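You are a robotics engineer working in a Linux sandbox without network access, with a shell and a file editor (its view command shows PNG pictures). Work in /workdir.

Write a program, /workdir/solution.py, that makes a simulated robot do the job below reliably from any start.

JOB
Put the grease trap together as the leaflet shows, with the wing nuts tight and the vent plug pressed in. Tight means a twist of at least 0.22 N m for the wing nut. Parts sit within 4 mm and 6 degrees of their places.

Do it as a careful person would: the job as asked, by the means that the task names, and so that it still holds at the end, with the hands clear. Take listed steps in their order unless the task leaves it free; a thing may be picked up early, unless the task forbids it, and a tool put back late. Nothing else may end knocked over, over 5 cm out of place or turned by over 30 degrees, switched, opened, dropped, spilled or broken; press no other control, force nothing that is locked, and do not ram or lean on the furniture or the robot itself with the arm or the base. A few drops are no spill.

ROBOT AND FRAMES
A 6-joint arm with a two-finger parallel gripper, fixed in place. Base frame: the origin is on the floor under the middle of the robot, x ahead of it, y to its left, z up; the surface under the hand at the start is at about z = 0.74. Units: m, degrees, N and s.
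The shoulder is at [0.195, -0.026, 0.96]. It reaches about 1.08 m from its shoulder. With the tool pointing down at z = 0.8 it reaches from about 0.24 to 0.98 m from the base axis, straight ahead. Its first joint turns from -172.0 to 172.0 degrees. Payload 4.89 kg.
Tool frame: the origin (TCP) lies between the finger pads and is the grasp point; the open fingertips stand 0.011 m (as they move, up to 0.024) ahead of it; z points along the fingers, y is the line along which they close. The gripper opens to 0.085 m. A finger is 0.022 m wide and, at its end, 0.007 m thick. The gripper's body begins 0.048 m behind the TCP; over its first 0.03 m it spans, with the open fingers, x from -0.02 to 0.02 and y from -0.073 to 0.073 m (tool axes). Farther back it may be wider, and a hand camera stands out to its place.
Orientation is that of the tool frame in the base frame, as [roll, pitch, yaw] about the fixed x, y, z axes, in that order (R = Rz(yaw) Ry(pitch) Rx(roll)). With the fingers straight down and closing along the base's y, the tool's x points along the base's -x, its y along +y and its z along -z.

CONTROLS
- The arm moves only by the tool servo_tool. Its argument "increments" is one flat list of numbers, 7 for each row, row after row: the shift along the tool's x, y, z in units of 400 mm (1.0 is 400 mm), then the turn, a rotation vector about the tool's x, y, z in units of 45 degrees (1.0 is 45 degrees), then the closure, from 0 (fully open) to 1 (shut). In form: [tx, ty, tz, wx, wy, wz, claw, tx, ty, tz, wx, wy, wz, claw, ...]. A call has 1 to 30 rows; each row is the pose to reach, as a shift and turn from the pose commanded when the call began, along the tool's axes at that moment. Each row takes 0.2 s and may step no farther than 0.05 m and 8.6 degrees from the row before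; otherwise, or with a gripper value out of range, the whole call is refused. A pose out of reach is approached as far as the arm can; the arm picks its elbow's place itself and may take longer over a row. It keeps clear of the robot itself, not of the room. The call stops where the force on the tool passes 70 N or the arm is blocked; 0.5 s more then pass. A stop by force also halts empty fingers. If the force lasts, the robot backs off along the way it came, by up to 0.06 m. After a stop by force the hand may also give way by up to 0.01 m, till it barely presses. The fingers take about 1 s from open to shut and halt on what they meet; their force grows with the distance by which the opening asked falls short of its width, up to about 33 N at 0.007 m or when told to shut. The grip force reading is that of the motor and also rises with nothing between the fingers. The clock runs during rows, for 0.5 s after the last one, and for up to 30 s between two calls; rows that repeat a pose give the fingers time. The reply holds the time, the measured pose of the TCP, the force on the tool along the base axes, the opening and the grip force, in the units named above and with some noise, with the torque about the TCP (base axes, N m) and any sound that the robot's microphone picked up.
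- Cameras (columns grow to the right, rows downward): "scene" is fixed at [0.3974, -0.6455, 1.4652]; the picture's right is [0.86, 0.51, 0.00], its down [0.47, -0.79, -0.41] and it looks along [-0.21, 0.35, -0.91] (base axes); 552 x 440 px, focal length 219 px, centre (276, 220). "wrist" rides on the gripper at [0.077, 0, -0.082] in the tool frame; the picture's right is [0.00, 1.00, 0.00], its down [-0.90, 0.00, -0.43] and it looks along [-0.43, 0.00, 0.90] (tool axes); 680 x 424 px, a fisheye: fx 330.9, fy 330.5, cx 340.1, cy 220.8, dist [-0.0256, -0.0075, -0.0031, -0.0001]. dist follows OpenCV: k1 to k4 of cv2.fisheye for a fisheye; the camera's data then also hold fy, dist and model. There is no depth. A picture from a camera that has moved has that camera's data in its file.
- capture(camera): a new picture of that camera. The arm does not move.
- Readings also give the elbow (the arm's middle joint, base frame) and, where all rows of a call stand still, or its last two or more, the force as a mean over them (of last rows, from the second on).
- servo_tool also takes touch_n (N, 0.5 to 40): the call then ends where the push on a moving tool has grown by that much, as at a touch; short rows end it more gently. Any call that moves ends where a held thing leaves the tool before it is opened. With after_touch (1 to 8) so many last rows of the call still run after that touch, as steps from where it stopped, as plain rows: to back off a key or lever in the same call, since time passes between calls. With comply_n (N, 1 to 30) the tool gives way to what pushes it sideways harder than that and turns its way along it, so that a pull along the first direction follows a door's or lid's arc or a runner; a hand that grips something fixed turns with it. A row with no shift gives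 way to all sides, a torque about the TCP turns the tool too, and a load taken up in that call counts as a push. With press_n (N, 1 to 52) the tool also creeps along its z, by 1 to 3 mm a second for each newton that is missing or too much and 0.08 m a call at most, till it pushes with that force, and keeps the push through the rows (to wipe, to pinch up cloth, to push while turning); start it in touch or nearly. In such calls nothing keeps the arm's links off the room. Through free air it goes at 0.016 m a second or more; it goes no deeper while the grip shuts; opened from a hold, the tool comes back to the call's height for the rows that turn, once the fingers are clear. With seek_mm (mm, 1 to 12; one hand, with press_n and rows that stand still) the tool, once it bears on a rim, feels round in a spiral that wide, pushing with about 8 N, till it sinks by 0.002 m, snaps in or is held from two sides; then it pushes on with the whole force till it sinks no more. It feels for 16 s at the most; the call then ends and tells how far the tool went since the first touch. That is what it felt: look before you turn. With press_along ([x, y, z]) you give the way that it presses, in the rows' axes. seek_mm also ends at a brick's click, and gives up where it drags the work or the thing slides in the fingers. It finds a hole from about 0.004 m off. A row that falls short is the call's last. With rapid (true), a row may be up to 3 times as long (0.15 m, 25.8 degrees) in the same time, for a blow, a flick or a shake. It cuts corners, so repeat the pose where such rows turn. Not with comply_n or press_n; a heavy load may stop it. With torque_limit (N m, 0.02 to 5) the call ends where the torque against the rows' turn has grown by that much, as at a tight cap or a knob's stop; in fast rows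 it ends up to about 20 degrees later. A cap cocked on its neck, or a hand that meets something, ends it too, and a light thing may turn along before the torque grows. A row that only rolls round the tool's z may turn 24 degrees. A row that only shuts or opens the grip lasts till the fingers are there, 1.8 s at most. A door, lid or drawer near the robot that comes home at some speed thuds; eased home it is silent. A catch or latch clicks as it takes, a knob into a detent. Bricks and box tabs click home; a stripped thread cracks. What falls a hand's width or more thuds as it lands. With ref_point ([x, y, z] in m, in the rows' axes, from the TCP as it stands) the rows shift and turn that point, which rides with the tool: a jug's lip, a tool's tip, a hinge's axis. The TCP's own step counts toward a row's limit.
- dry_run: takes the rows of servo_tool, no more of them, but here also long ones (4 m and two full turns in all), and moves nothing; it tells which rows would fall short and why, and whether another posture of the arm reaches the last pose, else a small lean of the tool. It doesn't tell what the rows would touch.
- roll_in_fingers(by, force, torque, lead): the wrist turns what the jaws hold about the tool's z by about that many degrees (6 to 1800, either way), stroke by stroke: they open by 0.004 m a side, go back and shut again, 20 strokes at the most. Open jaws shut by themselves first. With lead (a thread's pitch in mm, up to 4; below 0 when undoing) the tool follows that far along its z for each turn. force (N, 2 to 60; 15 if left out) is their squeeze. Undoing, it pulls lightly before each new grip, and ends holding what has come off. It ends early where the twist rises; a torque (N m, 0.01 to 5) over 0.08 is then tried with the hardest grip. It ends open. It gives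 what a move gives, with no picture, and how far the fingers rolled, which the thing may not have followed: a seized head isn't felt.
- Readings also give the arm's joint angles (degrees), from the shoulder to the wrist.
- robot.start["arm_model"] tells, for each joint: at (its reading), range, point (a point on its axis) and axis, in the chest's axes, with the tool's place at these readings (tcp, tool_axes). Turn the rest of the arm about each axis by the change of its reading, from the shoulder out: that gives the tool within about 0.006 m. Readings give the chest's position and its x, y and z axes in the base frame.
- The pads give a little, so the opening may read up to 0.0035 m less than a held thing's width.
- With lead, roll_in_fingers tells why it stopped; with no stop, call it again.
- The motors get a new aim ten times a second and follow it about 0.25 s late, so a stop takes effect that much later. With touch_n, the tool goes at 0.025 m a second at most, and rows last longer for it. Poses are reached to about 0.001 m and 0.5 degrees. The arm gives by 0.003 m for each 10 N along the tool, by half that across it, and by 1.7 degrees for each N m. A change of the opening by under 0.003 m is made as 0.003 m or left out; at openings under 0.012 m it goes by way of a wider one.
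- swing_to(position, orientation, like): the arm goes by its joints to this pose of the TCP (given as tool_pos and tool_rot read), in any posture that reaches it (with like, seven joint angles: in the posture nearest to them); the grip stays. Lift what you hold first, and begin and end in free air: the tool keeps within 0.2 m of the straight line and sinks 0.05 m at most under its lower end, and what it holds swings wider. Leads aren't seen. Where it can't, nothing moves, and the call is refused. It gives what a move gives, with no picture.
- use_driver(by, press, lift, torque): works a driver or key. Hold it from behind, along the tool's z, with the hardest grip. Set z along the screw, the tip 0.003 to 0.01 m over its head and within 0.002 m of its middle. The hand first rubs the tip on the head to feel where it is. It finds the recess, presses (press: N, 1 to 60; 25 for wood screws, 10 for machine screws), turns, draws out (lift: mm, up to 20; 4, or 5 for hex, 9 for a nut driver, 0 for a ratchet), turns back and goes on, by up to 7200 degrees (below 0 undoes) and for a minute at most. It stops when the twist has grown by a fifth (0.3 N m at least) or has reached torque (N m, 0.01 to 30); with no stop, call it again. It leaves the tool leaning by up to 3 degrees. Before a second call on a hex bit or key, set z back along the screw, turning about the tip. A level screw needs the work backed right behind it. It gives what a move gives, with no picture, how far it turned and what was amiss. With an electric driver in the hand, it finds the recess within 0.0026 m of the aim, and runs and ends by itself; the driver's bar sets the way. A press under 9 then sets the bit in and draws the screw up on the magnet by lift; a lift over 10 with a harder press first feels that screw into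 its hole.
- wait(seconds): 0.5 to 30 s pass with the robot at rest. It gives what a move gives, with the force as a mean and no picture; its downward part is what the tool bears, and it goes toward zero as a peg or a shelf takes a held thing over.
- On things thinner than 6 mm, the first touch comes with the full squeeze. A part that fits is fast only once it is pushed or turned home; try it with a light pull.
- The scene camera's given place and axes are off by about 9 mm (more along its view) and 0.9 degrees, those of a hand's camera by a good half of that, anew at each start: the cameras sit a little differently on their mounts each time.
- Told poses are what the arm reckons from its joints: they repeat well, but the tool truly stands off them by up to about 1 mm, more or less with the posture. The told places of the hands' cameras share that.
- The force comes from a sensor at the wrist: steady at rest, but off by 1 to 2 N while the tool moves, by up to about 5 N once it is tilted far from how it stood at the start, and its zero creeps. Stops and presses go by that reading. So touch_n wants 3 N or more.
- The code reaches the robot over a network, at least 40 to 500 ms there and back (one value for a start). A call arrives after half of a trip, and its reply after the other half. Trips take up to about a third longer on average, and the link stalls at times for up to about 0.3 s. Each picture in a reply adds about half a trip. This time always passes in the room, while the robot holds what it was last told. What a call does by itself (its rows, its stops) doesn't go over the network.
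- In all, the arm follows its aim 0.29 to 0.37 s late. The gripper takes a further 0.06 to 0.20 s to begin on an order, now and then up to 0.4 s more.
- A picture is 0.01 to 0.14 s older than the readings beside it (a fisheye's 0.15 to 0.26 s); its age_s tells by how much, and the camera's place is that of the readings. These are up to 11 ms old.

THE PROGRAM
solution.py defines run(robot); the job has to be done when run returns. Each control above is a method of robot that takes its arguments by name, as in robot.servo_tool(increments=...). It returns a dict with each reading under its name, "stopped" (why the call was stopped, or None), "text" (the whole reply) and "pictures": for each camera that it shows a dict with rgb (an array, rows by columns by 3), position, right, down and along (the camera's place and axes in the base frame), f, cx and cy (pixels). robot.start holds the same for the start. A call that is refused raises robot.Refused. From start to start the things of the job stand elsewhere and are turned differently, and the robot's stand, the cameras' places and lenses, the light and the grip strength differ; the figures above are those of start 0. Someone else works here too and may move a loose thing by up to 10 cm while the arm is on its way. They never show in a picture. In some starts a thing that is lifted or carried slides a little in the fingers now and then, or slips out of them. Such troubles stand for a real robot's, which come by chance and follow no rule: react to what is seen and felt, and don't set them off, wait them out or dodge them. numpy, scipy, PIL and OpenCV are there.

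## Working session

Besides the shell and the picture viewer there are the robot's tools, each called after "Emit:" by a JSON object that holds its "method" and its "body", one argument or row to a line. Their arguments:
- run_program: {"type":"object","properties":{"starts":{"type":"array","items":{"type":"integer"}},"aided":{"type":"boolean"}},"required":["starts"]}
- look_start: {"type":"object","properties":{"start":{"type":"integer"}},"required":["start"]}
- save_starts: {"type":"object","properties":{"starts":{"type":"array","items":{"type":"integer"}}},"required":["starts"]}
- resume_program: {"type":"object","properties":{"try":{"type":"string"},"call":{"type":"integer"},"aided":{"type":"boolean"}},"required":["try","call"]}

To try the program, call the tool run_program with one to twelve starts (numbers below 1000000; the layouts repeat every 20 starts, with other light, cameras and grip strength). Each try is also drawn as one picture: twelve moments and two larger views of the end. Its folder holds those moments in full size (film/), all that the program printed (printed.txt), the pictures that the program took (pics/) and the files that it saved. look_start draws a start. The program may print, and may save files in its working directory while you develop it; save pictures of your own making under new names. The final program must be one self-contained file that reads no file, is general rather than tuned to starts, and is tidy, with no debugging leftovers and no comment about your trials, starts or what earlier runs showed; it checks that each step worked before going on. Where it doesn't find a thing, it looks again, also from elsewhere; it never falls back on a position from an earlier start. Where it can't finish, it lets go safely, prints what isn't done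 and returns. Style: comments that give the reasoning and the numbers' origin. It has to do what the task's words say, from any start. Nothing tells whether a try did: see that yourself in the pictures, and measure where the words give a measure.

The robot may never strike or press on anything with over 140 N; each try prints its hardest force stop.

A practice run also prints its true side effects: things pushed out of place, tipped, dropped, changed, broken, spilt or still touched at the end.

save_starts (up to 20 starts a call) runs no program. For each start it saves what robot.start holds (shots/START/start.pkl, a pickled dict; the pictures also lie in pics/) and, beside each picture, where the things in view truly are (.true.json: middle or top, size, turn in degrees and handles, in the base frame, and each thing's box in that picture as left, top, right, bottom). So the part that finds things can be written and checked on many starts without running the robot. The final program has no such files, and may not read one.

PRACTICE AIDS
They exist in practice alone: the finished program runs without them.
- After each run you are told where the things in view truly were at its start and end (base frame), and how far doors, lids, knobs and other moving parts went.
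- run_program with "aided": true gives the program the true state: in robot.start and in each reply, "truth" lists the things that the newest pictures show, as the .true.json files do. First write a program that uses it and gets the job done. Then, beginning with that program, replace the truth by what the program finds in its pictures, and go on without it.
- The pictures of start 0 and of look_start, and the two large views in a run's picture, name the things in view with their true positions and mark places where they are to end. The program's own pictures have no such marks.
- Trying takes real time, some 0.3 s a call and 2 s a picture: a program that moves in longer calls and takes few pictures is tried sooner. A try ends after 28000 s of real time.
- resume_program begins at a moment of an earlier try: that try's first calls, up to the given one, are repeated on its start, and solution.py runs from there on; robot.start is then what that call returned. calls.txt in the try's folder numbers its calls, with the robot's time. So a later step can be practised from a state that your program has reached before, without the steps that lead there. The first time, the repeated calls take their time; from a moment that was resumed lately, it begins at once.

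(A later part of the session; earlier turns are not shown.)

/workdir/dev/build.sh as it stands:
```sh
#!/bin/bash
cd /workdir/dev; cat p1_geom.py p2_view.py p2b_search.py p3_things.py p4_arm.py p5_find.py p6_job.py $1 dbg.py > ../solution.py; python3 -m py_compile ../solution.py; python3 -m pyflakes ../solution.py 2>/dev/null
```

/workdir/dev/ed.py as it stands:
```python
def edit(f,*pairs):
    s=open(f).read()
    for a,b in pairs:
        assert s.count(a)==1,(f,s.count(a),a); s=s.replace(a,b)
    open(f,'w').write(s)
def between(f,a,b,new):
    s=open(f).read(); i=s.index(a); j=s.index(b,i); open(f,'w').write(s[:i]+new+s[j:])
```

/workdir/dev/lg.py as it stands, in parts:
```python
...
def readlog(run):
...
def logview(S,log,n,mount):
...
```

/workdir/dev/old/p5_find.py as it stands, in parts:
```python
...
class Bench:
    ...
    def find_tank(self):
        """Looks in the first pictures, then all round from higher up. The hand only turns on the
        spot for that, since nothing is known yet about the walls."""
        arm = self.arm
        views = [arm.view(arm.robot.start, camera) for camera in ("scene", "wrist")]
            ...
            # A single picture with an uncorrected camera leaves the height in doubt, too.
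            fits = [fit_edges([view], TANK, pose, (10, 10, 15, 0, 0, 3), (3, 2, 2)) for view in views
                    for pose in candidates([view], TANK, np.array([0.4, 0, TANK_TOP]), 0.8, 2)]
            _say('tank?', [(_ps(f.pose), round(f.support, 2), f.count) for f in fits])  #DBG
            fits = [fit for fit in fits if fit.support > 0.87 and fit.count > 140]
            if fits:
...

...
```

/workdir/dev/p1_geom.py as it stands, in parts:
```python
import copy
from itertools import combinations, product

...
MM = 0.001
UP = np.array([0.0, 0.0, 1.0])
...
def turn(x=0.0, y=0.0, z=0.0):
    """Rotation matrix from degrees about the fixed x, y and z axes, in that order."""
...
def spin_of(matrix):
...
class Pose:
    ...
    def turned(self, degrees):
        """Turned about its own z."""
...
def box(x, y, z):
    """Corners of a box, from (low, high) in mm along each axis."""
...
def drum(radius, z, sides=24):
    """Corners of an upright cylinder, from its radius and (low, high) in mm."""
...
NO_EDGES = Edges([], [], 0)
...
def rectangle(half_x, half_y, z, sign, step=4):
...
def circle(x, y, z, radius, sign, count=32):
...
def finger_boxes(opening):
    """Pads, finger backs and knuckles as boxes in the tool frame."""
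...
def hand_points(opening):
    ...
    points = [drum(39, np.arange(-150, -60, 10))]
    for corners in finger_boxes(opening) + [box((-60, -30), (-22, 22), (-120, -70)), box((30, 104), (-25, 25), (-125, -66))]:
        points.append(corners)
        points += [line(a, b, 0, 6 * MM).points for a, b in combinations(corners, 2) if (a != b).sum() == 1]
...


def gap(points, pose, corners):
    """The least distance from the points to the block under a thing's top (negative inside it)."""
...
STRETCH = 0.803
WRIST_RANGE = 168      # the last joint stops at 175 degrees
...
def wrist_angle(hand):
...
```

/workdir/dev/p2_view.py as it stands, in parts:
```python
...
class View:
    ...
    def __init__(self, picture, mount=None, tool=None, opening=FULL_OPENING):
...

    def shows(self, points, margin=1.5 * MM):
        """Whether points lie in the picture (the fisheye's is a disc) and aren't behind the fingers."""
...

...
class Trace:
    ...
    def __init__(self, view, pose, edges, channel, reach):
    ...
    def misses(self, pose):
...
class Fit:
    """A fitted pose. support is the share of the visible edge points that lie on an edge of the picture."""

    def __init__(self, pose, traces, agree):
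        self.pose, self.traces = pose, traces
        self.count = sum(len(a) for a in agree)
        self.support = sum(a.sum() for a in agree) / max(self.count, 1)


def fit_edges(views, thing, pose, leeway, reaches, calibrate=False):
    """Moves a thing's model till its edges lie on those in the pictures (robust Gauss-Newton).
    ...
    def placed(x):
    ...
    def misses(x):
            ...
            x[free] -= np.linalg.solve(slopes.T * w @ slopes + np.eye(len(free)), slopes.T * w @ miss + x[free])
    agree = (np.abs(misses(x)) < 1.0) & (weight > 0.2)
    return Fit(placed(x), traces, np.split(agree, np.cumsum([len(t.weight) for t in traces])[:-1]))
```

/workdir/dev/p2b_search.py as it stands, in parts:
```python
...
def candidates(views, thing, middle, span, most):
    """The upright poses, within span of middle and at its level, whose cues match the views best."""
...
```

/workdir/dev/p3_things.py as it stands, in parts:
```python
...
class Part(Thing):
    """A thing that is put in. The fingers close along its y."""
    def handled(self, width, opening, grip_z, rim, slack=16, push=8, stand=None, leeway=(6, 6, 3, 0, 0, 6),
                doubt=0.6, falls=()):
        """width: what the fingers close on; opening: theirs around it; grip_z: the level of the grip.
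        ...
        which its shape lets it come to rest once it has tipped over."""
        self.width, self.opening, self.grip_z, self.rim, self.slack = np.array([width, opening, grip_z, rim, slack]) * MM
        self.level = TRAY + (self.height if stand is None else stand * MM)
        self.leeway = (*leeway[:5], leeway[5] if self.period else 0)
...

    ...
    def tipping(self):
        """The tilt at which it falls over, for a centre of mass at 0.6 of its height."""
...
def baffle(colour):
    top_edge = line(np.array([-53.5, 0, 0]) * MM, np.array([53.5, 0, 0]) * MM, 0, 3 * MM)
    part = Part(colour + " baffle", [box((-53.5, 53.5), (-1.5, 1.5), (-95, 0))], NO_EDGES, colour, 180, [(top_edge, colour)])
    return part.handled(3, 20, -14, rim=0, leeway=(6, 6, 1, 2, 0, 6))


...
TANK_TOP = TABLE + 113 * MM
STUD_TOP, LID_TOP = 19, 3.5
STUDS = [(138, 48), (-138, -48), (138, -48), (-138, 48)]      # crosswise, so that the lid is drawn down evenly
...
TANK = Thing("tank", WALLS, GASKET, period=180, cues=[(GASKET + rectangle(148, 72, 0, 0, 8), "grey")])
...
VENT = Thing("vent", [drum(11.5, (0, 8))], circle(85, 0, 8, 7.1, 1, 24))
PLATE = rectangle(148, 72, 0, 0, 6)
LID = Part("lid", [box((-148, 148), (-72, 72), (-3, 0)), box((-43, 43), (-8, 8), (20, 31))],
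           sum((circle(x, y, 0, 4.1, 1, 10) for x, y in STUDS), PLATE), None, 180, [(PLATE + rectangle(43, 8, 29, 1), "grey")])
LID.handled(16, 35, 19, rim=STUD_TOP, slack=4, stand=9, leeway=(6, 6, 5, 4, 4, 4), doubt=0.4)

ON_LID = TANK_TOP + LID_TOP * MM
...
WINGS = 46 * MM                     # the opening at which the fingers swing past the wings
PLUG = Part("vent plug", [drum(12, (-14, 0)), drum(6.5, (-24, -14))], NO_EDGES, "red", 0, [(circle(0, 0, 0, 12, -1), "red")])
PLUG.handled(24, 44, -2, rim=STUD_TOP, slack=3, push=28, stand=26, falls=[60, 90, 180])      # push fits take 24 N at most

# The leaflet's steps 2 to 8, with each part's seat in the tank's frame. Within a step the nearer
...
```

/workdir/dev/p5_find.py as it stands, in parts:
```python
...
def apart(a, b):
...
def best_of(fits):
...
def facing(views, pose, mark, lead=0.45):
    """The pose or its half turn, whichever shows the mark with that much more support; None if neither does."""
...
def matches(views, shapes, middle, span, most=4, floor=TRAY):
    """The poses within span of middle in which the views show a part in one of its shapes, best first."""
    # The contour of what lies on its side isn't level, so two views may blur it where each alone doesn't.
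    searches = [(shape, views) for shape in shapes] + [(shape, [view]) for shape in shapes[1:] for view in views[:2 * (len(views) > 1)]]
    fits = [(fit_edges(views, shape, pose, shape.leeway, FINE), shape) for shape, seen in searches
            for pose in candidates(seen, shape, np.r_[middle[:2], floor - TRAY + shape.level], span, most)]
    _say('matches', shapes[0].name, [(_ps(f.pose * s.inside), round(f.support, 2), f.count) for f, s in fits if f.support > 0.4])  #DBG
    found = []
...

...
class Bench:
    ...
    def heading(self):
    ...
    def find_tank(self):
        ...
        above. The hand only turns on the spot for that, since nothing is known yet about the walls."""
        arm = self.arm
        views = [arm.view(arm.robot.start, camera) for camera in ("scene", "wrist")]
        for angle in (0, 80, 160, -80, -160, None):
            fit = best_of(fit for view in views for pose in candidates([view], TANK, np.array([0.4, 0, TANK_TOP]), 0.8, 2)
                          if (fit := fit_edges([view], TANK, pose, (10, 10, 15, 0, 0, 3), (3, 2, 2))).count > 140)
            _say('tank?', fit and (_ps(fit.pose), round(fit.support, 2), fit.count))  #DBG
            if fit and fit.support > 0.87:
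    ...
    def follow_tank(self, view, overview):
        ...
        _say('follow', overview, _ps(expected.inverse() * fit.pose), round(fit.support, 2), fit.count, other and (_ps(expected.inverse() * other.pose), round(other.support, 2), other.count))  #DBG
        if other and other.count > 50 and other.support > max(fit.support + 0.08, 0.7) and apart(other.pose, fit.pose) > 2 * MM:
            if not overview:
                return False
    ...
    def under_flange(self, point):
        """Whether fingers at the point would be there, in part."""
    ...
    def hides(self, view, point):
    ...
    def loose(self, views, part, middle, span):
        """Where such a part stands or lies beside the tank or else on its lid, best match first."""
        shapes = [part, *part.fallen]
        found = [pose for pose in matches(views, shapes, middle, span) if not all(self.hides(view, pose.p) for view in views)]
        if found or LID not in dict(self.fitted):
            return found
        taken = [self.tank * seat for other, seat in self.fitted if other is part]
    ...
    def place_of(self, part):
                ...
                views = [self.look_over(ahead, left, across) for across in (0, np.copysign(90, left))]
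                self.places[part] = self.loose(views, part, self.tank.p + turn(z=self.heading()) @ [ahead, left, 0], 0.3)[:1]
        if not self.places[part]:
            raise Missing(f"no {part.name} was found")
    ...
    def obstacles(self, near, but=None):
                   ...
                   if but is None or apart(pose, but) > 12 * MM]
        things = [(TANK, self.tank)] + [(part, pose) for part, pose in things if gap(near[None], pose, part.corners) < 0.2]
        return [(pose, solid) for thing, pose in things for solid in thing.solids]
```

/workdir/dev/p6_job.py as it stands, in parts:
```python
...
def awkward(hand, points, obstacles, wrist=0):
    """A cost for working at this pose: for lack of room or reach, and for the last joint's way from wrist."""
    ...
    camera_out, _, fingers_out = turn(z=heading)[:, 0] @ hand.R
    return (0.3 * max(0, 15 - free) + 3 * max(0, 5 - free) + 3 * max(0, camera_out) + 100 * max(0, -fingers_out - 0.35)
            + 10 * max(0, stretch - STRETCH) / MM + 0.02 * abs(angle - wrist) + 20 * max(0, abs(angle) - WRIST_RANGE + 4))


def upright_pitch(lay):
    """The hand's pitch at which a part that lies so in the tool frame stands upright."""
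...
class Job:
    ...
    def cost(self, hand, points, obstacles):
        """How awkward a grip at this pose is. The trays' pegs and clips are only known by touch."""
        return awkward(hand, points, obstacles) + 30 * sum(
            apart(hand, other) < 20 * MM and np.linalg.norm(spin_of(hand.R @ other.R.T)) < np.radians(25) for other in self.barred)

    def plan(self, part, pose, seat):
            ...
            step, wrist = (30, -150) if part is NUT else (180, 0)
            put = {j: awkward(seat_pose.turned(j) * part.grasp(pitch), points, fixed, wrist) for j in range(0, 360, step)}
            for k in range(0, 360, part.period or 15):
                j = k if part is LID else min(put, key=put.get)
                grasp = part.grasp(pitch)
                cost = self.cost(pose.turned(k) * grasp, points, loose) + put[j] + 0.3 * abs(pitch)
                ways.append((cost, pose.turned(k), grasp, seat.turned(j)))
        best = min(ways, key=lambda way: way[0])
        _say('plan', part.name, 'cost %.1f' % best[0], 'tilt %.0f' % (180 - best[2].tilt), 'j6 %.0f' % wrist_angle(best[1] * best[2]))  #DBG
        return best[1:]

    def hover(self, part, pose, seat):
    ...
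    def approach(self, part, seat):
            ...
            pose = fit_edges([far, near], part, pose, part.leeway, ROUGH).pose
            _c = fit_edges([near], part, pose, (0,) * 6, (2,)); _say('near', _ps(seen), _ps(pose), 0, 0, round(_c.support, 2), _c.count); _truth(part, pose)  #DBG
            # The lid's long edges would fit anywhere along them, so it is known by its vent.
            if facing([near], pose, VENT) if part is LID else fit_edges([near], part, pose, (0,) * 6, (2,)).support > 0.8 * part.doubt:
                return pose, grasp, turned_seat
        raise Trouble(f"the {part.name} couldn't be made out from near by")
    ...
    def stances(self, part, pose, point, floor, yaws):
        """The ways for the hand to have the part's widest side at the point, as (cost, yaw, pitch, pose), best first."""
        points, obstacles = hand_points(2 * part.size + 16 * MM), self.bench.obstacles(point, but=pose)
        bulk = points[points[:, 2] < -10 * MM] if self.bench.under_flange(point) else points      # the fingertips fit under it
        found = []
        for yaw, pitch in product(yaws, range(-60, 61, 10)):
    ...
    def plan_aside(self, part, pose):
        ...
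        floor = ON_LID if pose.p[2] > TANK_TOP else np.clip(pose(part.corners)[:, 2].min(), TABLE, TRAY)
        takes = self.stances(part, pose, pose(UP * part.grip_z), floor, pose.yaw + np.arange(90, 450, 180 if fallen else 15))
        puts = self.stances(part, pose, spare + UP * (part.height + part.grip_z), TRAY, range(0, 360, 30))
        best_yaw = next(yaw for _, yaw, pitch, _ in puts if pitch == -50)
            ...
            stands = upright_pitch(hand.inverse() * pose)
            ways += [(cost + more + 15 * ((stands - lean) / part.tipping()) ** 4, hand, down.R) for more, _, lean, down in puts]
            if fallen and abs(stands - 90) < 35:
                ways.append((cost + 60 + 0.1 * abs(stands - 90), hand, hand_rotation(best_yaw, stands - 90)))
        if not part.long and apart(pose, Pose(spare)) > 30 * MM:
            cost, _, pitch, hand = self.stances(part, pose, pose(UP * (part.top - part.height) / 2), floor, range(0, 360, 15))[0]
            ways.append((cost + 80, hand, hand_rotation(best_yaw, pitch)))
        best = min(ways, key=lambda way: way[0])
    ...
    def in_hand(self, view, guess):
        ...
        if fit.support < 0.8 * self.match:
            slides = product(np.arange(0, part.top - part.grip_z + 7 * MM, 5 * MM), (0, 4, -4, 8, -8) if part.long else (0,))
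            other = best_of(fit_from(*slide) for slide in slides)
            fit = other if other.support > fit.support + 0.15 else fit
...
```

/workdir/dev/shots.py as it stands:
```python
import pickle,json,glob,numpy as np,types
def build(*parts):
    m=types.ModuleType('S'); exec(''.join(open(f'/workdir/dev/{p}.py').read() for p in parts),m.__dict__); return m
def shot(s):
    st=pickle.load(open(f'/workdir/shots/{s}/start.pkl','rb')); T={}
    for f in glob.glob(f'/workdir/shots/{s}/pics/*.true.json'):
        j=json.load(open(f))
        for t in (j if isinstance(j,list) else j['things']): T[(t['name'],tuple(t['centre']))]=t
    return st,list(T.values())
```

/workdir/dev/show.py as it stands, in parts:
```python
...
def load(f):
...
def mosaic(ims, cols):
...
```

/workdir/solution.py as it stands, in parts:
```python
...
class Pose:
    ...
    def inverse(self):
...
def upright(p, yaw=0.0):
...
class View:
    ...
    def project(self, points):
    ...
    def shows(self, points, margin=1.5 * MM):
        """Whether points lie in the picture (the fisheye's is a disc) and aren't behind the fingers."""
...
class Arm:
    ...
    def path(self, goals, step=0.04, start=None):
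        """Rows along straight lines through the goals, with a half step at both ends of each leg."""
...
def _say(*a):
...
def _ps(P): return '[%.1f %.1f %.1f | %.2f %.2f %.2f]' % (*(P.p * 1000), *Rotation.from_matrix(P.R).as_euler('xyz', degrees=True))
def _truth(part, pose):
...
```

View /workdir/v/a.png

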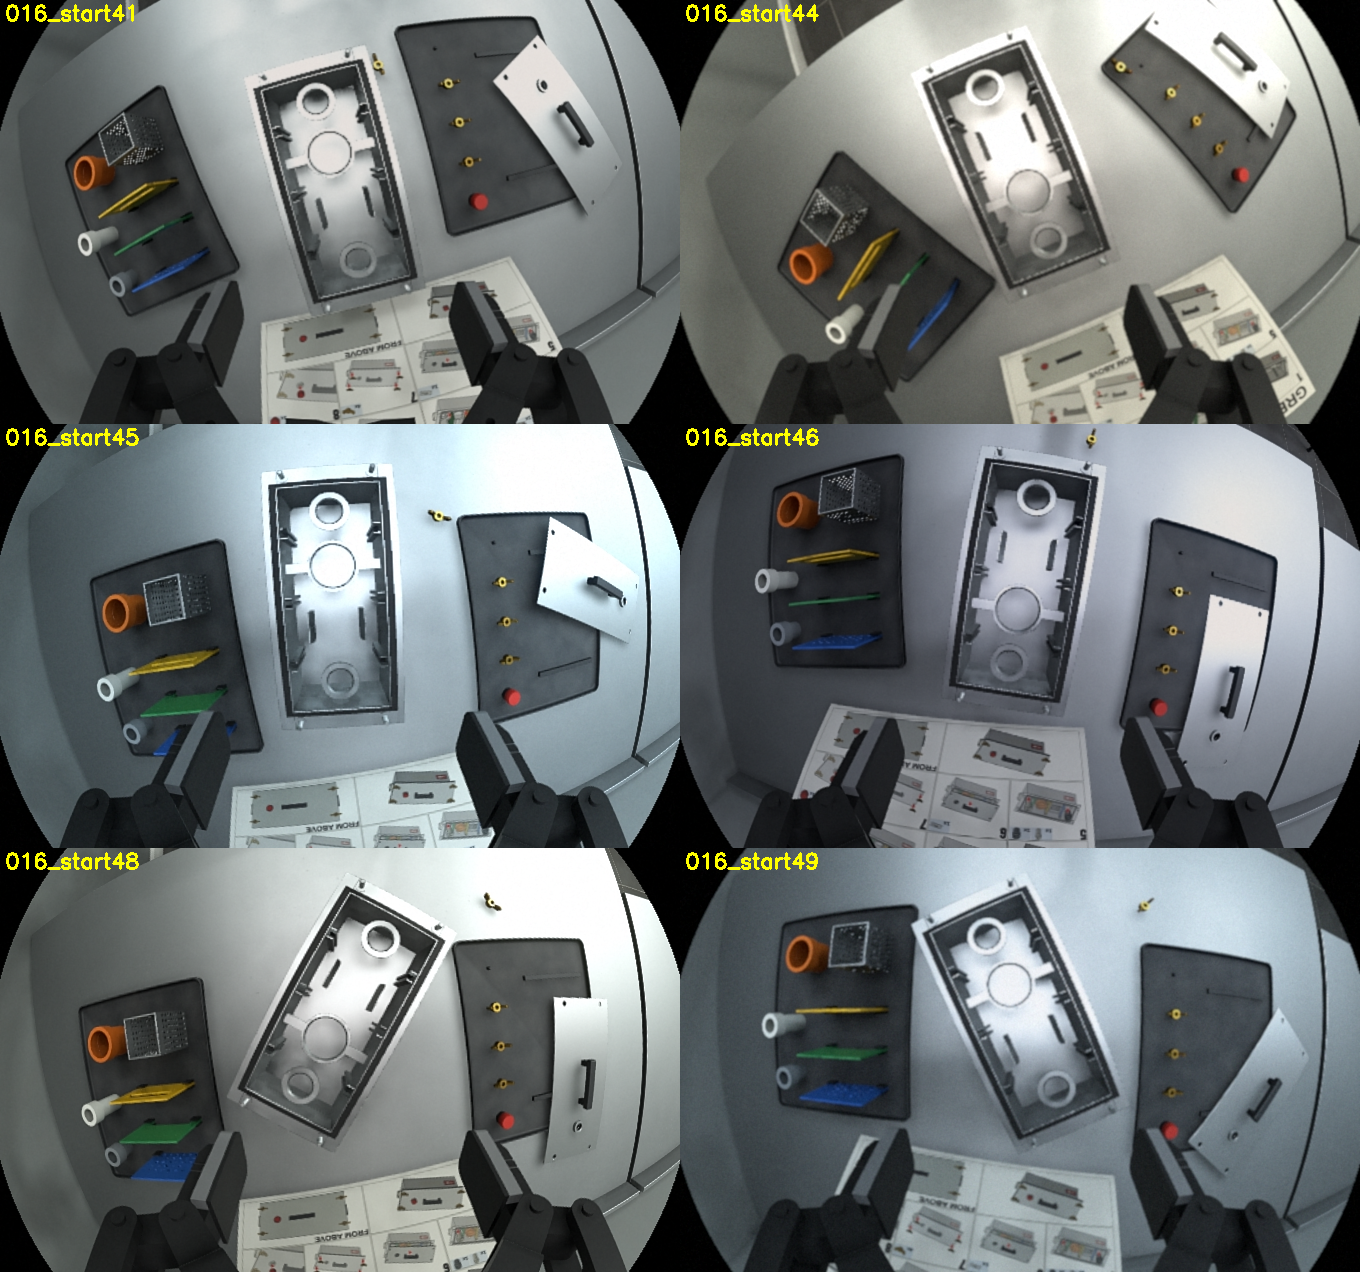

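```bash
cd /workdir/dev; python3 - <<'E'
import pickle,cv2,numpy as np
from show import mosaic
ims=[]
def find(d):
    if isinstance(d,dict):
        if 'rgb' in d: return d
        for v in d.values():
            r=find(v)
            if r: return r
    if isinstance(d,(list,tuple)):
        for v in d:
            r=find(v)
            if r: return r
for k in (1,2,3,4,5,6):
    p=find(pickle.load(open(f'/workdir/runs/003_start10/leaf{k}.pkl','rb')))
    im=p['rgb'][::-1,::-1,::-1].copy()
    ims.append(cv2.resize(im[70:424,90:590],None,fx=1.5,fy=1.5,interpolation=cv2.INTER_CUBIC))
cv2.imwrite('/workdir/v/b.png',mosaic(ims,2))
E
```

```text
(no output)
```

View /workdir/v/b.png

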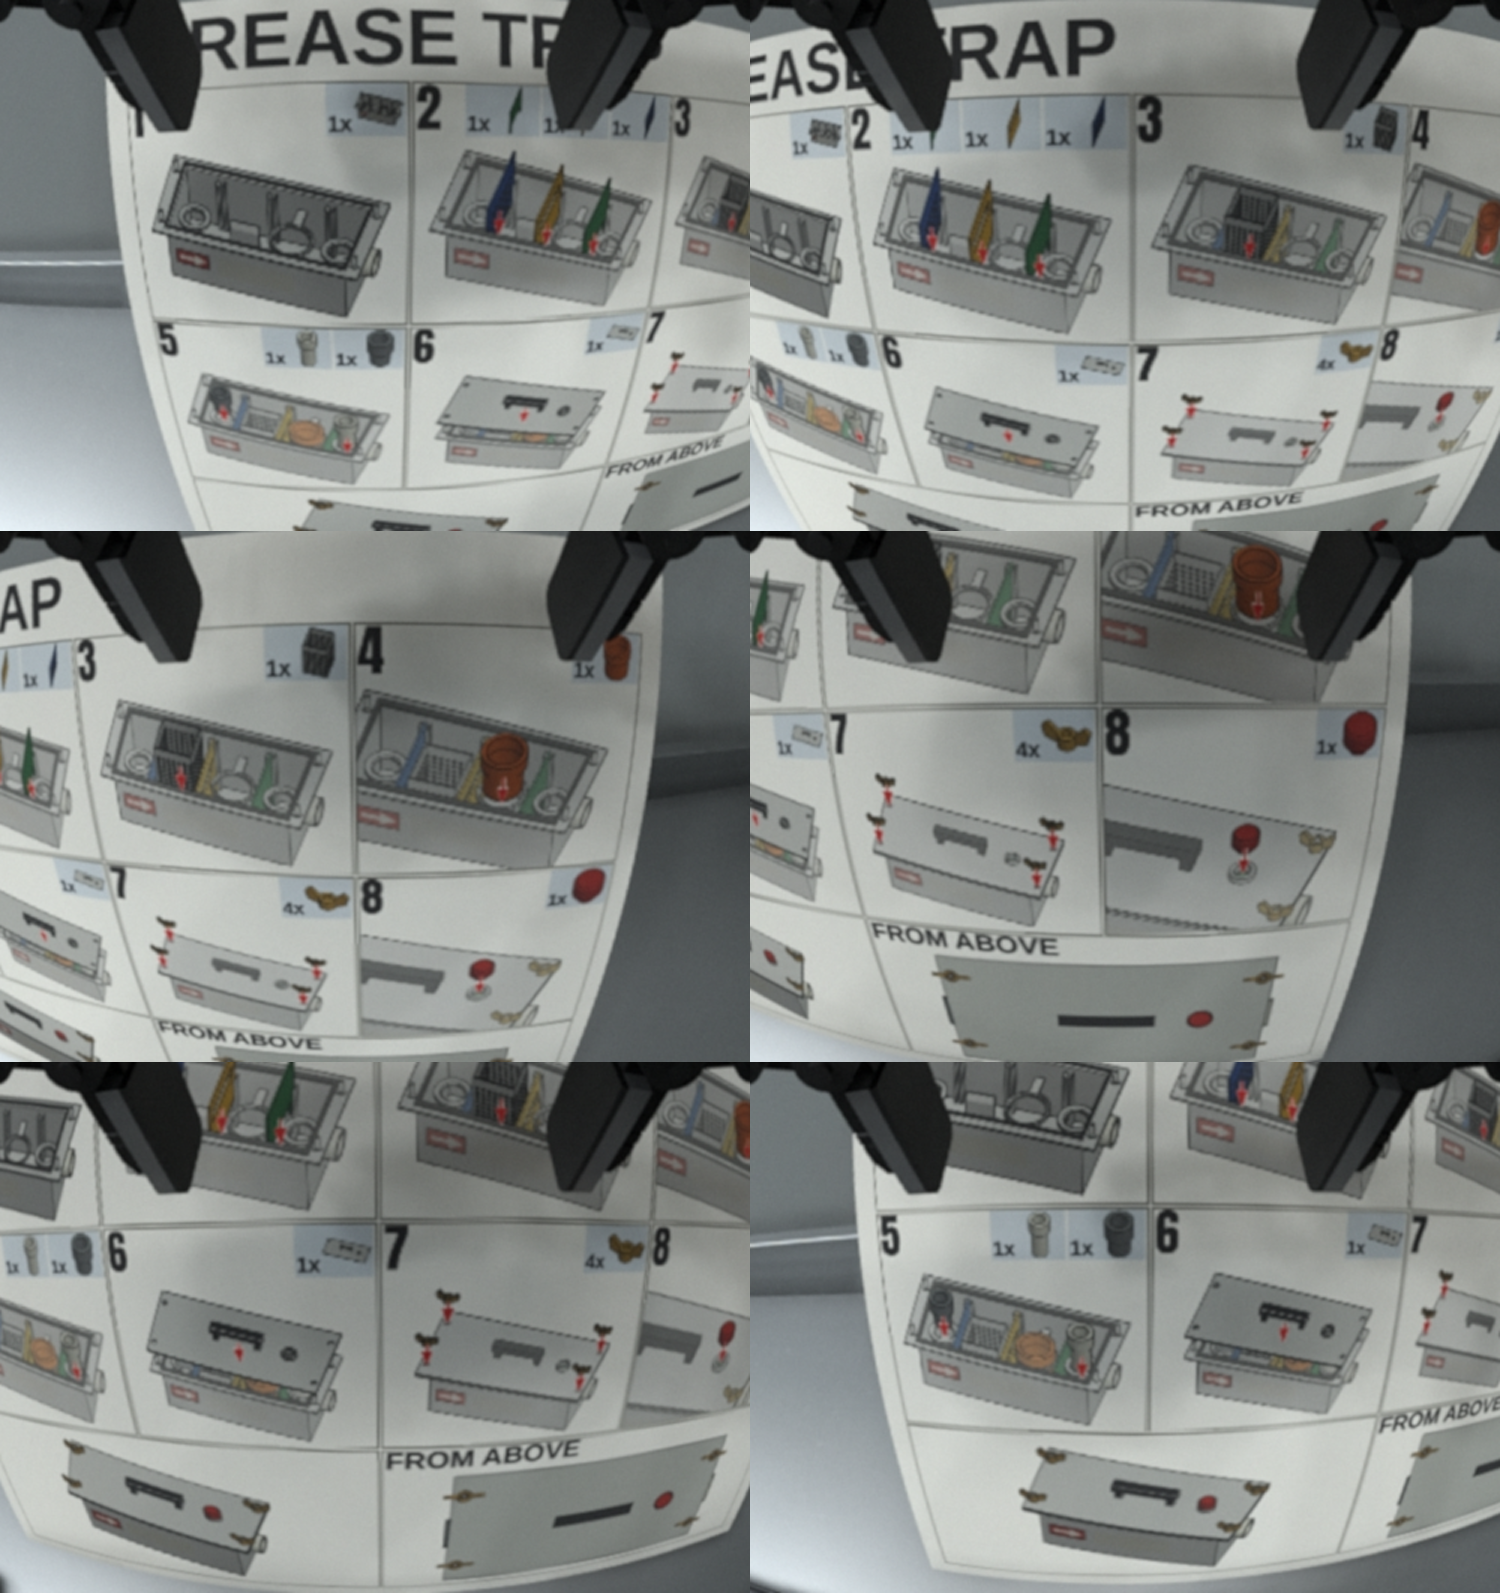

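```bash
cd /workdir/dev; python3 - <<'E'
import json,glob
for s in range(20):
    for f in glob.glob(f'/workdir/shots/{s}/pics/*.true.json'):
        t=[t for t in json.load(open(f))['things'] if 'leaf' in t['name'] or 'instr' in t['name'] or 'manual' in t['name']]
        if t: print(s,t[0]); break
E
ls -d ../runs/* | wc -l; ls ../runs
```

```text
10 {'name': 'grease trap leaflet', 'centre': [0.897, -0.055, 0.873], 'size': [0.42, 0.193, 0.265], 'yaw': -94.0, 'tilt': 0, 'foot_top_z': [0.74, 1.005], 'box': [171, 289, 486, 451]}
89
002_start15
003_start10
004_start10
005_start10
006_start10
007_start10
008_start0
008_start2
008_start3
008_start7
009_start0
009_start17
009_start2
009_start3
009_start7
009_start9
010_start0
010_start10
010_start2
010_start3
010_start4
010_start5
010_start6
010_start7
010_start8
010_start9
011_start0
011_start10
011_start11
011_start12
011_start13
011_start17
011_start2
011_start4
011_start5
011_start6
011_start8
011_start9
012_start20
012_start22
012_start23
012_start27
012_start32
012_start33
012_start34
012_start35
012_start36
012_start37
012_start38
012_start39
013_start1
013_start10
013_start15
013_start20
013_start22
013_start32
014_start10
014_start16
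014_start18
014_start22
014_start32
014_start4
015_start14
015_start16
015_start18
015_start22
015_start32
016_start41
016_start44
016_start45
016_start46
016_start48
016_start49
016_start51
016_start53
016_start54
016_start56
016_start58
016_start59
017_start64
017_start65
017_start66
017_start68
018_start60
018_start62
018_start64
018_start65
018_start67
018_start70
```

```bash
cd /workdir/dev; cat > t37.py <<'E'
import sys,glob,json,pickle,cv2,numpy as np
sys.path.insert(0,'/workdir'); sys.path.insert(0,'/workdir/dev')
import solution as S
from lg import readlog, logview
from show import mosaic
def tray(s):
    for f in glob.glob(f'/workdir/shots/{s}/pics/*.true.json'):
        for t in json.load(open(f))['things']:
            if t['name']=='grease trap parts tray': return S.upright([*t['centre'][:2],0],t['yaw'])
rel=tray(10).inverse()*S.upright([0.897,-0.055,0.873],-94)
runs={}
for d in sorted(glob.glob('/workdir/runs/01*'))+sorted(glob.glob('/workdir/runs/009*'))[:0]:
    runs[int(d.split('start')[1])%20]=d
u,v=np.meshgrid(np.linspace(-0.22,0.22,440),np.linspace(0.17,-0.02,190))
loc=np.stack([u,v*0.55,v*0.83],-1)
ims=[]
for s in range(20):
    T=tray(s)
    if s not in runs or T is None: print('no',s); continue
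    log=readlog(runs[s]); L=T*rel; pts=L(loc); best=None
    panel=pts[60:130:10,110:220:10].reshape(-1,3)
    for n,(name,kw,r) in enumerate(log):
        if name=='capture' and kw['camera']=='wrist':
            vw=logview(S,log,n,np.zeros(6)); px=vw.project(panel).astype(np.float32)
            sc=vw.shows(panel).mean()**4*cv2.contourArea(cv2.convexHull(px))
            if best is None or sc>best[0]: best=sc,vw
    im=cv2.remap(best[1].picture['rgb'],best[1].project(pts).astype(np.float32),None,cv2.INTER_CUBIC)[:,:,::-1].copy()
    im=np.clip(im*(200/np.percentile(im,90)),0,255).astype(np.uint8)
    cv2.putText(im,str(s),(5,20),0,0.7,(0,255,255),2); ims.append(im)
cv2.imwrite('/workdir/v/b.png',mosaic(ims,3))
E
python3 t37.py
```

```text
no 0
no 2
no 5
no 7
no 8
no 12
no 13
no 16
no 17/workdir/dev/t37.py:28: RuntimeWarning: divide by zero encountered in scalar divide
  im=np.clip(im*(200/np.percentile(im,90)),0,255).astype(np.uint8)
/workdir/dev/t37.py:28: RuntimeWarning: invalid value encountered in multiply
  im=np.clip(im*(200/np.percentile(im,90)),0,255).astype(np.uint8)
/workdir/dev/t37.py:28: RuntimeWarning: invalid value encountered in cast
  im=np.clip(im*(200/np.percentile(im,90)),0,255).astype(np.uint8)
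```

View /workdir/v/b.png

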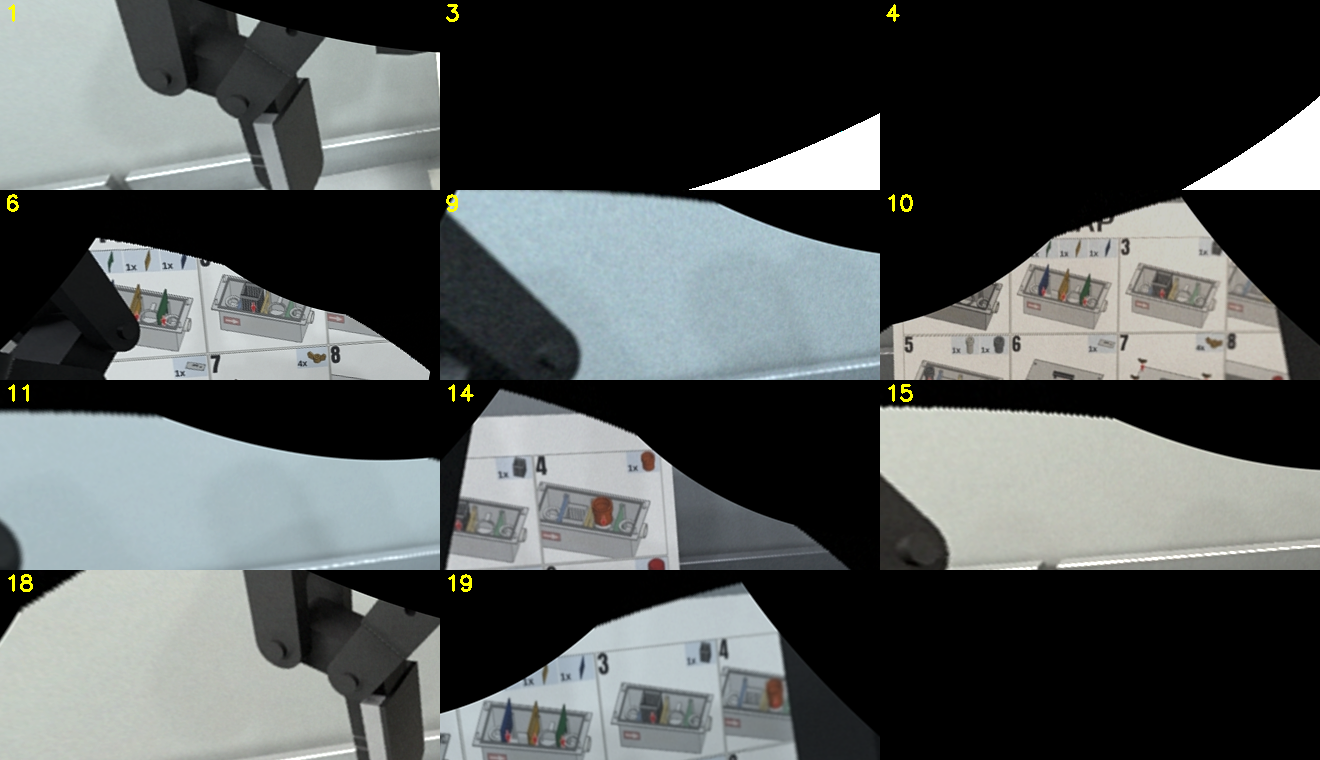

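```bash
cd /workdir/dev; for f in p*.py; do cp $f old/${f%.py}_018.py; done; cat > /tmp/e.py <<'E'
import sys; sys.path.insert(0,'/workdir/dev')
from ed import edit, between
edit('p1_geom.py',
('import copy\n','''"""Puts the grease trap together in the leaflet's order: baffles, basket, cup, pipes, lid, wing nuts, vent plug.

Things are found by fitting models of their edges to the hand camera's pictures, after that camera's mount
has been corrected on the tank. Each part is measured again just before it is gripped, and once more in the
hand, together with the tank, just before it goes in. It is lowered by touch, and its height in its seat is
felt with the fingertips. A wing nut is turned till the wrist reads enough twist. After a slip or a miss,
the part is looked for anew and the step is taken up again.

Units are metres, degrees and newtons, unless a comment or the factor MM says otherwise.
"""

import copy
'''),
('''    for corners in finger_boxes(opening) + [box((-60, -30), (-22, 22), (-120, -70)), box((30, 104), (-25, 25), (-125, -66))]:
''','''    block, camera = box((-60, -30), (-22, 22), (-120, -70)), box((30, 104), (-25, 25), (-125, -66))
    for corners in finger_boxes(opening) + [block, camera]:
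'''))
edit('p3_things.py',
('''        self.width, self.opening, self.grip_z, self.rim, self.slack = np.array([width, opening, grip_z, rim, slack]) * MM
''','''        self.width, self.opening, self.grip_z = width * MM, opening * MM, grip_z * MM
        self.rim, self.slack = rim * MM, slack * MM
'''),
('''    part = Part(colour + " baffle", [box((-53.5, 53.5), (-1.5, 1.5), (-95, 0))], NO_EDGES, colour, 180, [(top_edge, colour)])
''','''    plate = box((-53.5, 53.5), (-1.5, 1.5), (-95, 0))
    part = Part(colour + " baffle", [plate], NO_EDGES, colour, 180, [(top_edge, colour)])
'''),
('''           sum((circle(x, y, 0, 4.1, 1, 10) for x, y in STUDS), PLATE), None, 180, [(PLATE + rectangle(43, 8, 29, 1), "grey")])
''','''           sum((circle(x, y, 0, 4.1, 1, 10) for x, y in STUDS), PLATE), None, 180,
           [(PLATE + rectangle(43, 8, 29, 1), "grey")])
'''),
('''PLUG = Part("vent plug", [drum(12, (-14, 0)), drum(6.5, (-24, -14))], NO_EDGES, "red", 0, [(circle(0, 0, 0, 12, -1), "red")])
PLUG.handled(24, 44, -2, rim=STUD_TOP, slack=3, push=28, stand=26, falls=[60, 90, 180])      # push fits take 24 N at most
''','''
# The plug is a push fit, and those take 24 N at most.
PLUG = Part("vent plug", [drum(12, (-14, 0)), drum(6.5, (-24, -14))], NO_EDGES, "red", 0,
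            [(circle(0, 0, 0, 12, -1), "red")])
PLUG.handled(24, 44, -2, rim=STUD_TOP, slack=3, push=28, stand=26, falls=[60, 90, 180])
'''))
edit('p5_find.py',
('''    searches = [(shape, views) for shape in shapes] + [(shape, [view]) for shape in shapes[1:] for view in views[:2 * (len(views) > 1)]]
''','''    searches = [(shape, views) for shape in shapes]
    if len(views) > 1:
        searches += [(shape, [view]) for shape in shapes[1:] for view in views[:2]]
'''),
('''            fit = best_of(fit for view in views for pose in candidates([view], TANK, np.array([0.4, 0, TANK_TOP]), 0.8, 2)
                          if (fit := fit_edges([view], TANK, pose, (10, 10, 15, 0, 0, 3), (3, 2, 2))).count > 140)
''','''            fits = [fit_edges([view], TANK, pose, (10, 10, 15, 0, 0, 3), (3, 2, 2))
                    for view in views for pose in candidates([view], TANK, ahead, 0.8, 2)]
            fit = best_of(fit for fit in fits if fit.count > 140)      # most of the gasket has to be in view
'''),
('''        arm = self.arm
        views = [arm.view(arm.robot.start''','''        arm, ahead = self.arm, np.array([0.4, 0, TANK_TOP])      # 0.8 m around this point covers the arm's reach
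        views = [arm.view(arm.robot.start'''),
('''        if other and other.count > 50 and other.support > max(fit.support + 0.08, 0.7) and apart(other.pose, fit.pose) > 2 * MM:
''','''        better = other and other.count > 50 and other.support > max(fit.support + 0.08, 0.7)
        if better and apart(other.pose, fit.pose) > 2 * MM:
'''),
('''        found = [pose for pose in matches(views, shapes, middle, span) if not all(self.hides(view, pose.p) for view in views)]
''','''        found = [pose for pose in matches(views, shapes, middle, span)
                 if not all(self.hides(view, pose.p) for view in views)]
'''),
('''                self.places[part] = self.loose(views, part, self.tank.p + turn(z=self.heading()) @ [ahead, left, 0], 0.3)[:1]
''','''                middle = self.tank.p + turn(z=self.heading()) @ [ahead, left, 0]
                self.places[part] = self.loose(views, part, middle, 0.3)[:1]
'''),
('''        things = [(TANK, self.tank)] + [(part, pose) for part, pose in things if gap(near[None], pose, part.corners) < 0.2]
        return [(pose, solid) for thing, pose in things for solid in thing.solids]
''','''        things = [(part, pose) for part, pose in things if gap(near[None], pose, part.corners) < 0.2]
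        return [(pose, solid) for thing, pose in [(TANK, self.tank), *things] for solid in thing.solids]
'''))
edit('p6_job.py',
('''    return (0.3 * max(0, 15 - free) + 3 * max(0, 5 - free) + 3 * max(0, camera_out) + 100 * max(0, -fingers_out - 0.35)
            + 10 * max(0, stretch - STRETCH) / MM + 0.02 * abs(angle - wrist) + 20 * max(0, abs(angle) - WRIST_RANGE + 4))
''','''    # The weights make a millimetre short of what is needed outweigh any mere liking.
    return (0.3 * max(0, 15 - free) + 3 * max(0, 5 - free)
            + 3 * max(0, camera_out) + 100 * max(0, -fingers_out - 0.35)
            + 10 * max(0, stretch - STRETCH) / MM
            + 0.02 * abs(angle - wrist) + 20 * max(0, abs(angle) - WRIST_RANGE + 4))
'''),
('''        return awkward(hand, points, obstacles) + 30 * sum(
            apart(hand, other) < 20 * MM and np.linalg.norm(spin_of(hand.R @ other.R.T)) < np.radians(25) for other in self.barred)
''','''        alike = [other for other in self.barred
                 if apart(hand, other) < 20 * MM and np.linalg.norm(spin_of(hand.R @ other.R.T)) < np.radians(25)]
        return awkward(hand, points, obstacles) + 30 * len(alike)
'''),
('''            put = {j: awkward(seat_pose.turned(j) * part.grasp(pitch), points, fixed, wrist) for j in range(0, 360, step)}
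            for k in range(0, 360, part.period or 15):
                j = k if part is LID else min(put, key=put.get)
                grasp = part.grasp(pitch)
''','''            grasp = part.grasp(pitch)
            put = {j: awkward(seat_pose.turned(j) * grasp, points, fixed, wrist) for j in range(0, 360, step)}
            for k in range(0, 360, part.period or 15):
                j = k if part is LID else min(put, key=put.get)
'''),
('''        best = min(ways, key=lambda way: way[0])
        _say('plan', part.name, 'cost %.1f' % best[0], 'tilt %.0f' % (180 - best[2].tilt), 'j6 %.0f' % wrist_angle(best[1] * best[2]))  #DBG
        return best[1:]
''','''        best = cheapest(ways); _say('plan', part.name, 'cost %.1f' % best[0], 'tilt %.0f' % (180 - best[2].tilt), 'j6 %.0f' % wrist_angle(best[1] * best[2]))  #DBG
        return cheapest(ways)[1:]
'''),
('''def upright_pitch(lay):''','''def cheapest(ways):
    """Of tuples that begin with a cost, the one with the least."""
    return min(ways, key=lambda way: way[0])


def upright_pitch(lay):'''),
('''            # The lid's long edges would fit anywhere along them, so it is known by its vent.
            if facing([near], pose, VENT) if part is LID else fit_edges([near], part, pose, (0,) * 6, (2,)).support > 0.8 * part.doubt:
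''','''            if part is LID:      # its long edges would fit anywhere along them, so it is known by its vent
                agrees = facing([near], pose, VENT)
            else:
                agrees = fit_edges([near], part, pose, (0,) * 6, (2,)).support > 0.8 * part.doubt
            if agrees:
'''),
('''        """The ways for the hand to have the part's widest side at the point, as (cost, yaw, pitch, pose), best first."""
''','''        """The ways to grip the part's widest side at the point, as (cost, yaw, pitch, tool's pose), best first."""
'''),
('''        bulk = points[points[:, 2] < -10 * MM] if self.bench.under_flange(point) else points      # the fingertips fit under it
''','''        # The fingertips fit under the tank's flange.
        bulk = points[points[:, 2] < -10 * MM] if self.bench.under_flange(point) else points
'''),
('''        takes = self.stances(part, pose, pose(UP * part.grip_z), floor, pose.yaw + np.arange(90, 450, 180 if fallen else 15))
''','''        yaws = pose.yaw + np.arange(90, 450, 180 if fallen else 15)
        takes = self.stances(part, pose, pose(UP * part.grip_z), floor, yaws)
'''),
('''            ways += [(cost + more + 15 * ((stands - lean) / part.tipping()) ** 4, hand, down.R) for more, _, lean, down in puts]
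''','''            ways += [(cost + more + 15 * ((stands - lean) / part.tipping()) ** 4, hand, down.R)
                     for more, _, lean, down in puts]
'''),
('''            cost, _, pitch, hand = self.stances(part, pose, pose(UP * (part.top - part.height) / 2), floor, range(0, 360, 15))[0]
''','''            middle = pose(UP * (part.top - part.height) / 2)
            cost, _, pitch, hand = self.stances(part, pose, middle, floor, range(0, 360, 15))[0]
'''),
('''        best = min(ways, key=lambda way: way[0])
        _say('aside',''','''        best = cheapest(ways); _say('aside','''),
('''_truth(part, pose)  #DBG
        return best[1:]
''','''_truth(part, pose)  #DBG
        return cheapest(ways)[1:]
'''),
('''            slides = product(np.arange(0, part.top - part.grip_z + 7 * MM, 5 * MM), (0, 4, -4, 8, -8) if part.long else (0,))
''','''            swings = (0, 4, -4, 8, -8) if part.long else (0,)
            slides = product(np.arange(0, part.top - part.grip_z + 7 * MM, 5 * MM), swings)
'''))
E
python3 /tmp/e.py; cat > final.sh <<'E'
#!/bin/bash
cd /workdir/dev; cat p1_geom.py p2_view.py p2b_search.py p3_things.py p4_arm.py p5_find.py p6_job.py | grep -v '#DBG' > ${1:-../solution.py}; python3 -m py_compile ${1:-../solution.py}; python3 -m pyflakes ${1:-../solution.py} 2>/dev/null
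awk 'length>120 {print FNR": "length}' ${1:-../solution.py}; grep -n '_say\|_truth\|_spy\|_ps(' ${1:-../solution.py}; wc -l ${1:-../solution.py}
E
chmod +x final.sh; ./final.sh /tmp/final.py; ./build.sh; cat mock.py | head -50
```

```text
1577 /tmp/final.py
import sys,inspect,time,types
from shots import *
S=build('p1_geom','p2_view','p2b_search','p3_things','p4_arm','p5_find','p6_job')
LOG=[]
S._say=lambda *a:LOG.append(' '.join(map(str,a))); S._ps=lambda P:''; S._truth=lambda *a:None
S._spy=types.SimpleNamespace(truth=None)
class Refused(Exception): pass
def frames():
    f=inspect.currentframe(); out={}
    while f: out.setdefault(f.f_code.co_name,f.f_locals); f=f.f_back
    return out
class Fake:
    Refused=Refused
    def __init__(s,st):
        s.start=st; s.pose=S.Pose(st['tool_pos'],S.turn(*st['tool_rot'])); s.w=0.085; s.m=0; s.t=0; s.calls=0; s.pics=0; s.worst={}; s.tw=0; s.j=S.wrist_angle(s.pose); s.notes=[]
    def reply(s,stopped=None):
        return dict(tool_pos=list(s.pose.p),tool_rot=list(S.Rotation.from_matrix(s.pose.R).as_euler('xyz',degrees=True)),gripper_width=s.w,moment=[0,0,s.m],ft_force=[0,0,0],stopped=stopped,text="row's line" if stopped=='touch' else '')
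    def capture(s,camera):
        s.pics+=1; s.t+=1; c=s.pose*JOB[0].arm.lens
        return {'pictures':{**s.start['pictures'],'wrist':{**s.start['pictures']['wrist'],'position':c.p,'right':c.R[:,0],'down':c.R[:,1],'along':c.R[:,2]}}}
    def servo_tool(s,increments,**o):
        rows=np.reshape(increments,(-1,7)); assert 1<=len(rows)<=30; s.calls+=1; s.t+=0.9
        F=frames(); base=s.pose; job=F['run_job']['job'] if 0 else JOB[0]
        for r in rows:
            assert 0<=r[6]<=1
            P=base*S.Pose(r[:3]*0.4,S.spin(np.radians(r[3:6]*45)))
            d=s.pose.inverse()*P; rv=np.degrees(S.spin_of(d.R))
            roll=np.linalg.norm(rv[:2])<1e-3
            if np.linalg.norm(d.p)>0.05 or np.linalg.norm(rv)>(24.001 if roll else 8.6): raise RuntimeError(f'row {d.p} {rv}')
            s.t+=max(0.2,np.linalg.norm(d.p)/0.025 if 'touch_n' in o else 0)
            st,hd,j=S.posture(P)
            if abs(j)>172 or abs(j-s.j)>40: s.notes.append('j6 %.0f->%.0f %s'%(s.j,j,list(F)[3:8]))
            if st>S.STRETCH+0.003: s.notes.append('stretch %.3f %s'%(st,list(F)[3:8]))
            s.j=j
            w=0.085*(1-r[6])
            part=F['take']['part'] if 'take' in F else F['set_aside']['part'] if 'set_aside' in F else S.NUT if 'screw_down' in F or 'start_nut' in F else job.part
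            s.w=max(w,part.width) if part else w
            if 'tighten' in F: s.m=(s.m-0.015*rv[2]) if r[6]==1 else 0
            s.pose=P
            if job.bench.tank is not None and job.bench.places:
                but=F['take']['pose'] if 'take' in F else F['set_aside'].get('down',F['set_aside']['pose']) if 'set_aside' in F else None
                if 'set_aside' in F and 'held' in F['set_aside']: but=job.bench.places[F['set_aside']['part']][0]
                pts=P(S.hand_points(s.w))
                ob=job.bench.obstacles(P.p,but)
                k=[n for n in ('set_aside','approach','take','line_up','put','feel','screw_down','check_lid') if n in F][:1]
                g=S.room(P,S.hand_points(s.w),ob)
                name=F['install']['part'].name if 'install' in F else ''
                s.worst[(name,*k)]=min(s.worst.get((name,*k),1),g)
            if 'touch_n' in o:
                lim=F['put']['goal'].p[2] if 'put' in F else F['feel']['top'].p[2] if 'feel' in F else -1
```

```bash
cd /workdir/dev; python3 -m pyflakes --version 2>&1 | head -1; cat > unused.py <<'E'
import ast,sys,re,builtins,symtable
src=open(sys.argv[1]).read(); tree=ast.parse(src)
loads={n.id for n in ast.walk(tree) if isinstance(n,ast.Name) and isinstance(n.ctx,ast.Load)}
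attrs={n.attr for n in ast.walk(tree) if isinstance(n,ast.Attribute) and isinstance(n.ctx,ast.Load)}
for n in ast.walk(tree):
    if isinstance(n,(ast.FunctionDef,ast.ClassDef)) and n.name not in loads|attrs and not n.name.startswith('__'): print('unused def',n.name)
    if isinstance(n,ast.Attribute) and isinstance(n.ctx,ast.Store) and n.attr not in attrs: print('unused attr',n.attr,n.lineno)
    if isinstance(n,ast.FunctionDef):
        L={m.id for m in ast.walk(n) if isinstance(m,ast.Name) and isinstance(m.ctx,ast.Load)}
        for m in ast.walk(n):
            if isinstance(m,ast.Name) and isinstance(m.ctx,ast.Store) and m.id not in L and m.id!='_': print('unused local',n.name,m.id,m.lineno)
        for a in n.args.args:
            if a.arg not in L and a.arg!='self': print('unused arg',n.name,a.arg)
    if isinstance(n,(ast.Import,ast.ImportFrom)):
        for a in n.names:
            if (a.asname or a.name) not in loads: print('unused import',a.name)
top=symtable.symtable(src,'x','exec'); G={s.get_name() for s in top.get_symbols() if s.is_assigned() or s.is_imported() or s.is_namespace()}
for g in G-loads: print('unused global',g)
def walk(t):
    for s in t.get_symbols():
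        if s.is_global() and s.get_name() not in G and not hasattr(builtins,s.get_name()): print('UNDEFINED',t.get_name(),s.get_name())
    for c in t.get_children(): walk(c)
walk(top)
E
python3 unused.py /tmp/final.py; timeout 500 python3 mock.py 0 2 2>&1 | tail -12 | cut -c1-250
```

```text
python3.13: No module named pyflakes
unused def on_level
unused attr traces 415
unused global run
The grease trap is put together.
0 t 1035 calls 329 pics 64 cpu 51 [(('strainer basket', 'put'), 0), (('skimming cup', 'put'), 1), (('inlet pipe', 'put'), -1), (('wing nut', 'put'), 3), (('wing nut',), -1), (('wing nut', 'screw_down'), 3)] []
    ['blue baffle cost 7.6 tilt 10 j6 55', 'inlet pipe cost 33.2 tilt 20 j6 134', 'wing nut cost 53.5 tilt 0 j6 63'] ['aside cost 3.0     tilt after 10']
The grease trap is put together.
1 t 1037 calls 330 pics 64 cpu 51 [(('strainer basket', 'put'), 0), (('skimming cup', 'put'), 1), (('inlet pipe', 'put'), 3), (('wing nut', 'put'), 3), (('wing nut',), -1), (('wing nut', 'screw_down'), 3)] []
    ['inlet pipe cost 13.4 tilt 10 j6 5', 'wing nut cost 79.1 tilt 30 j6 140'] ['aside cost 7.0     tilt after 10']
```

```bash
cd /workdir/dev; cat > /tmp/e.py <<'E'
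import sys; sys.path.insert(0,'/workdir/dev')
from ed import edit, between
s=open('p2_view.py').read()
a=s.index('    def on_level'); b=s.index('    def shows')
s=s[:a]+s[b:]
open('p2_view.py','w').write(s)
edit('p2_view.py',('''    def __init__(self, pose, traces, agree):
        self.pose, self.traces = pose, traces
        self.count = sum(len(a) for a in agree)
        self.support = sum(a.sum() for a in agree) / max(self.count, 1)
''','''    def __init__(self, pose, agree):
        self.pose, self.count, self.support = pose, len(agree), agree.sum() / max(len(agree), 1)
'''),('''    agree = (np.abs(misses(x)) < 1.0) & (weight > 0.2)
    return Fit(placed(x), traces, np.split(agree, np.cumsum([len(t.weight) for t in traces])[:-1]))
''','''    return Fit(placed(x), (np.abs(misses(x)) < 1.0) & (weight > 0.2))
'''))
E
python3 /tmp/e.py; ./final.sh /tmp/final.py; python3 unused.py /tmp/final.py
```

```text
1569 /tmp/final.py
unused def rays
unused global run
```

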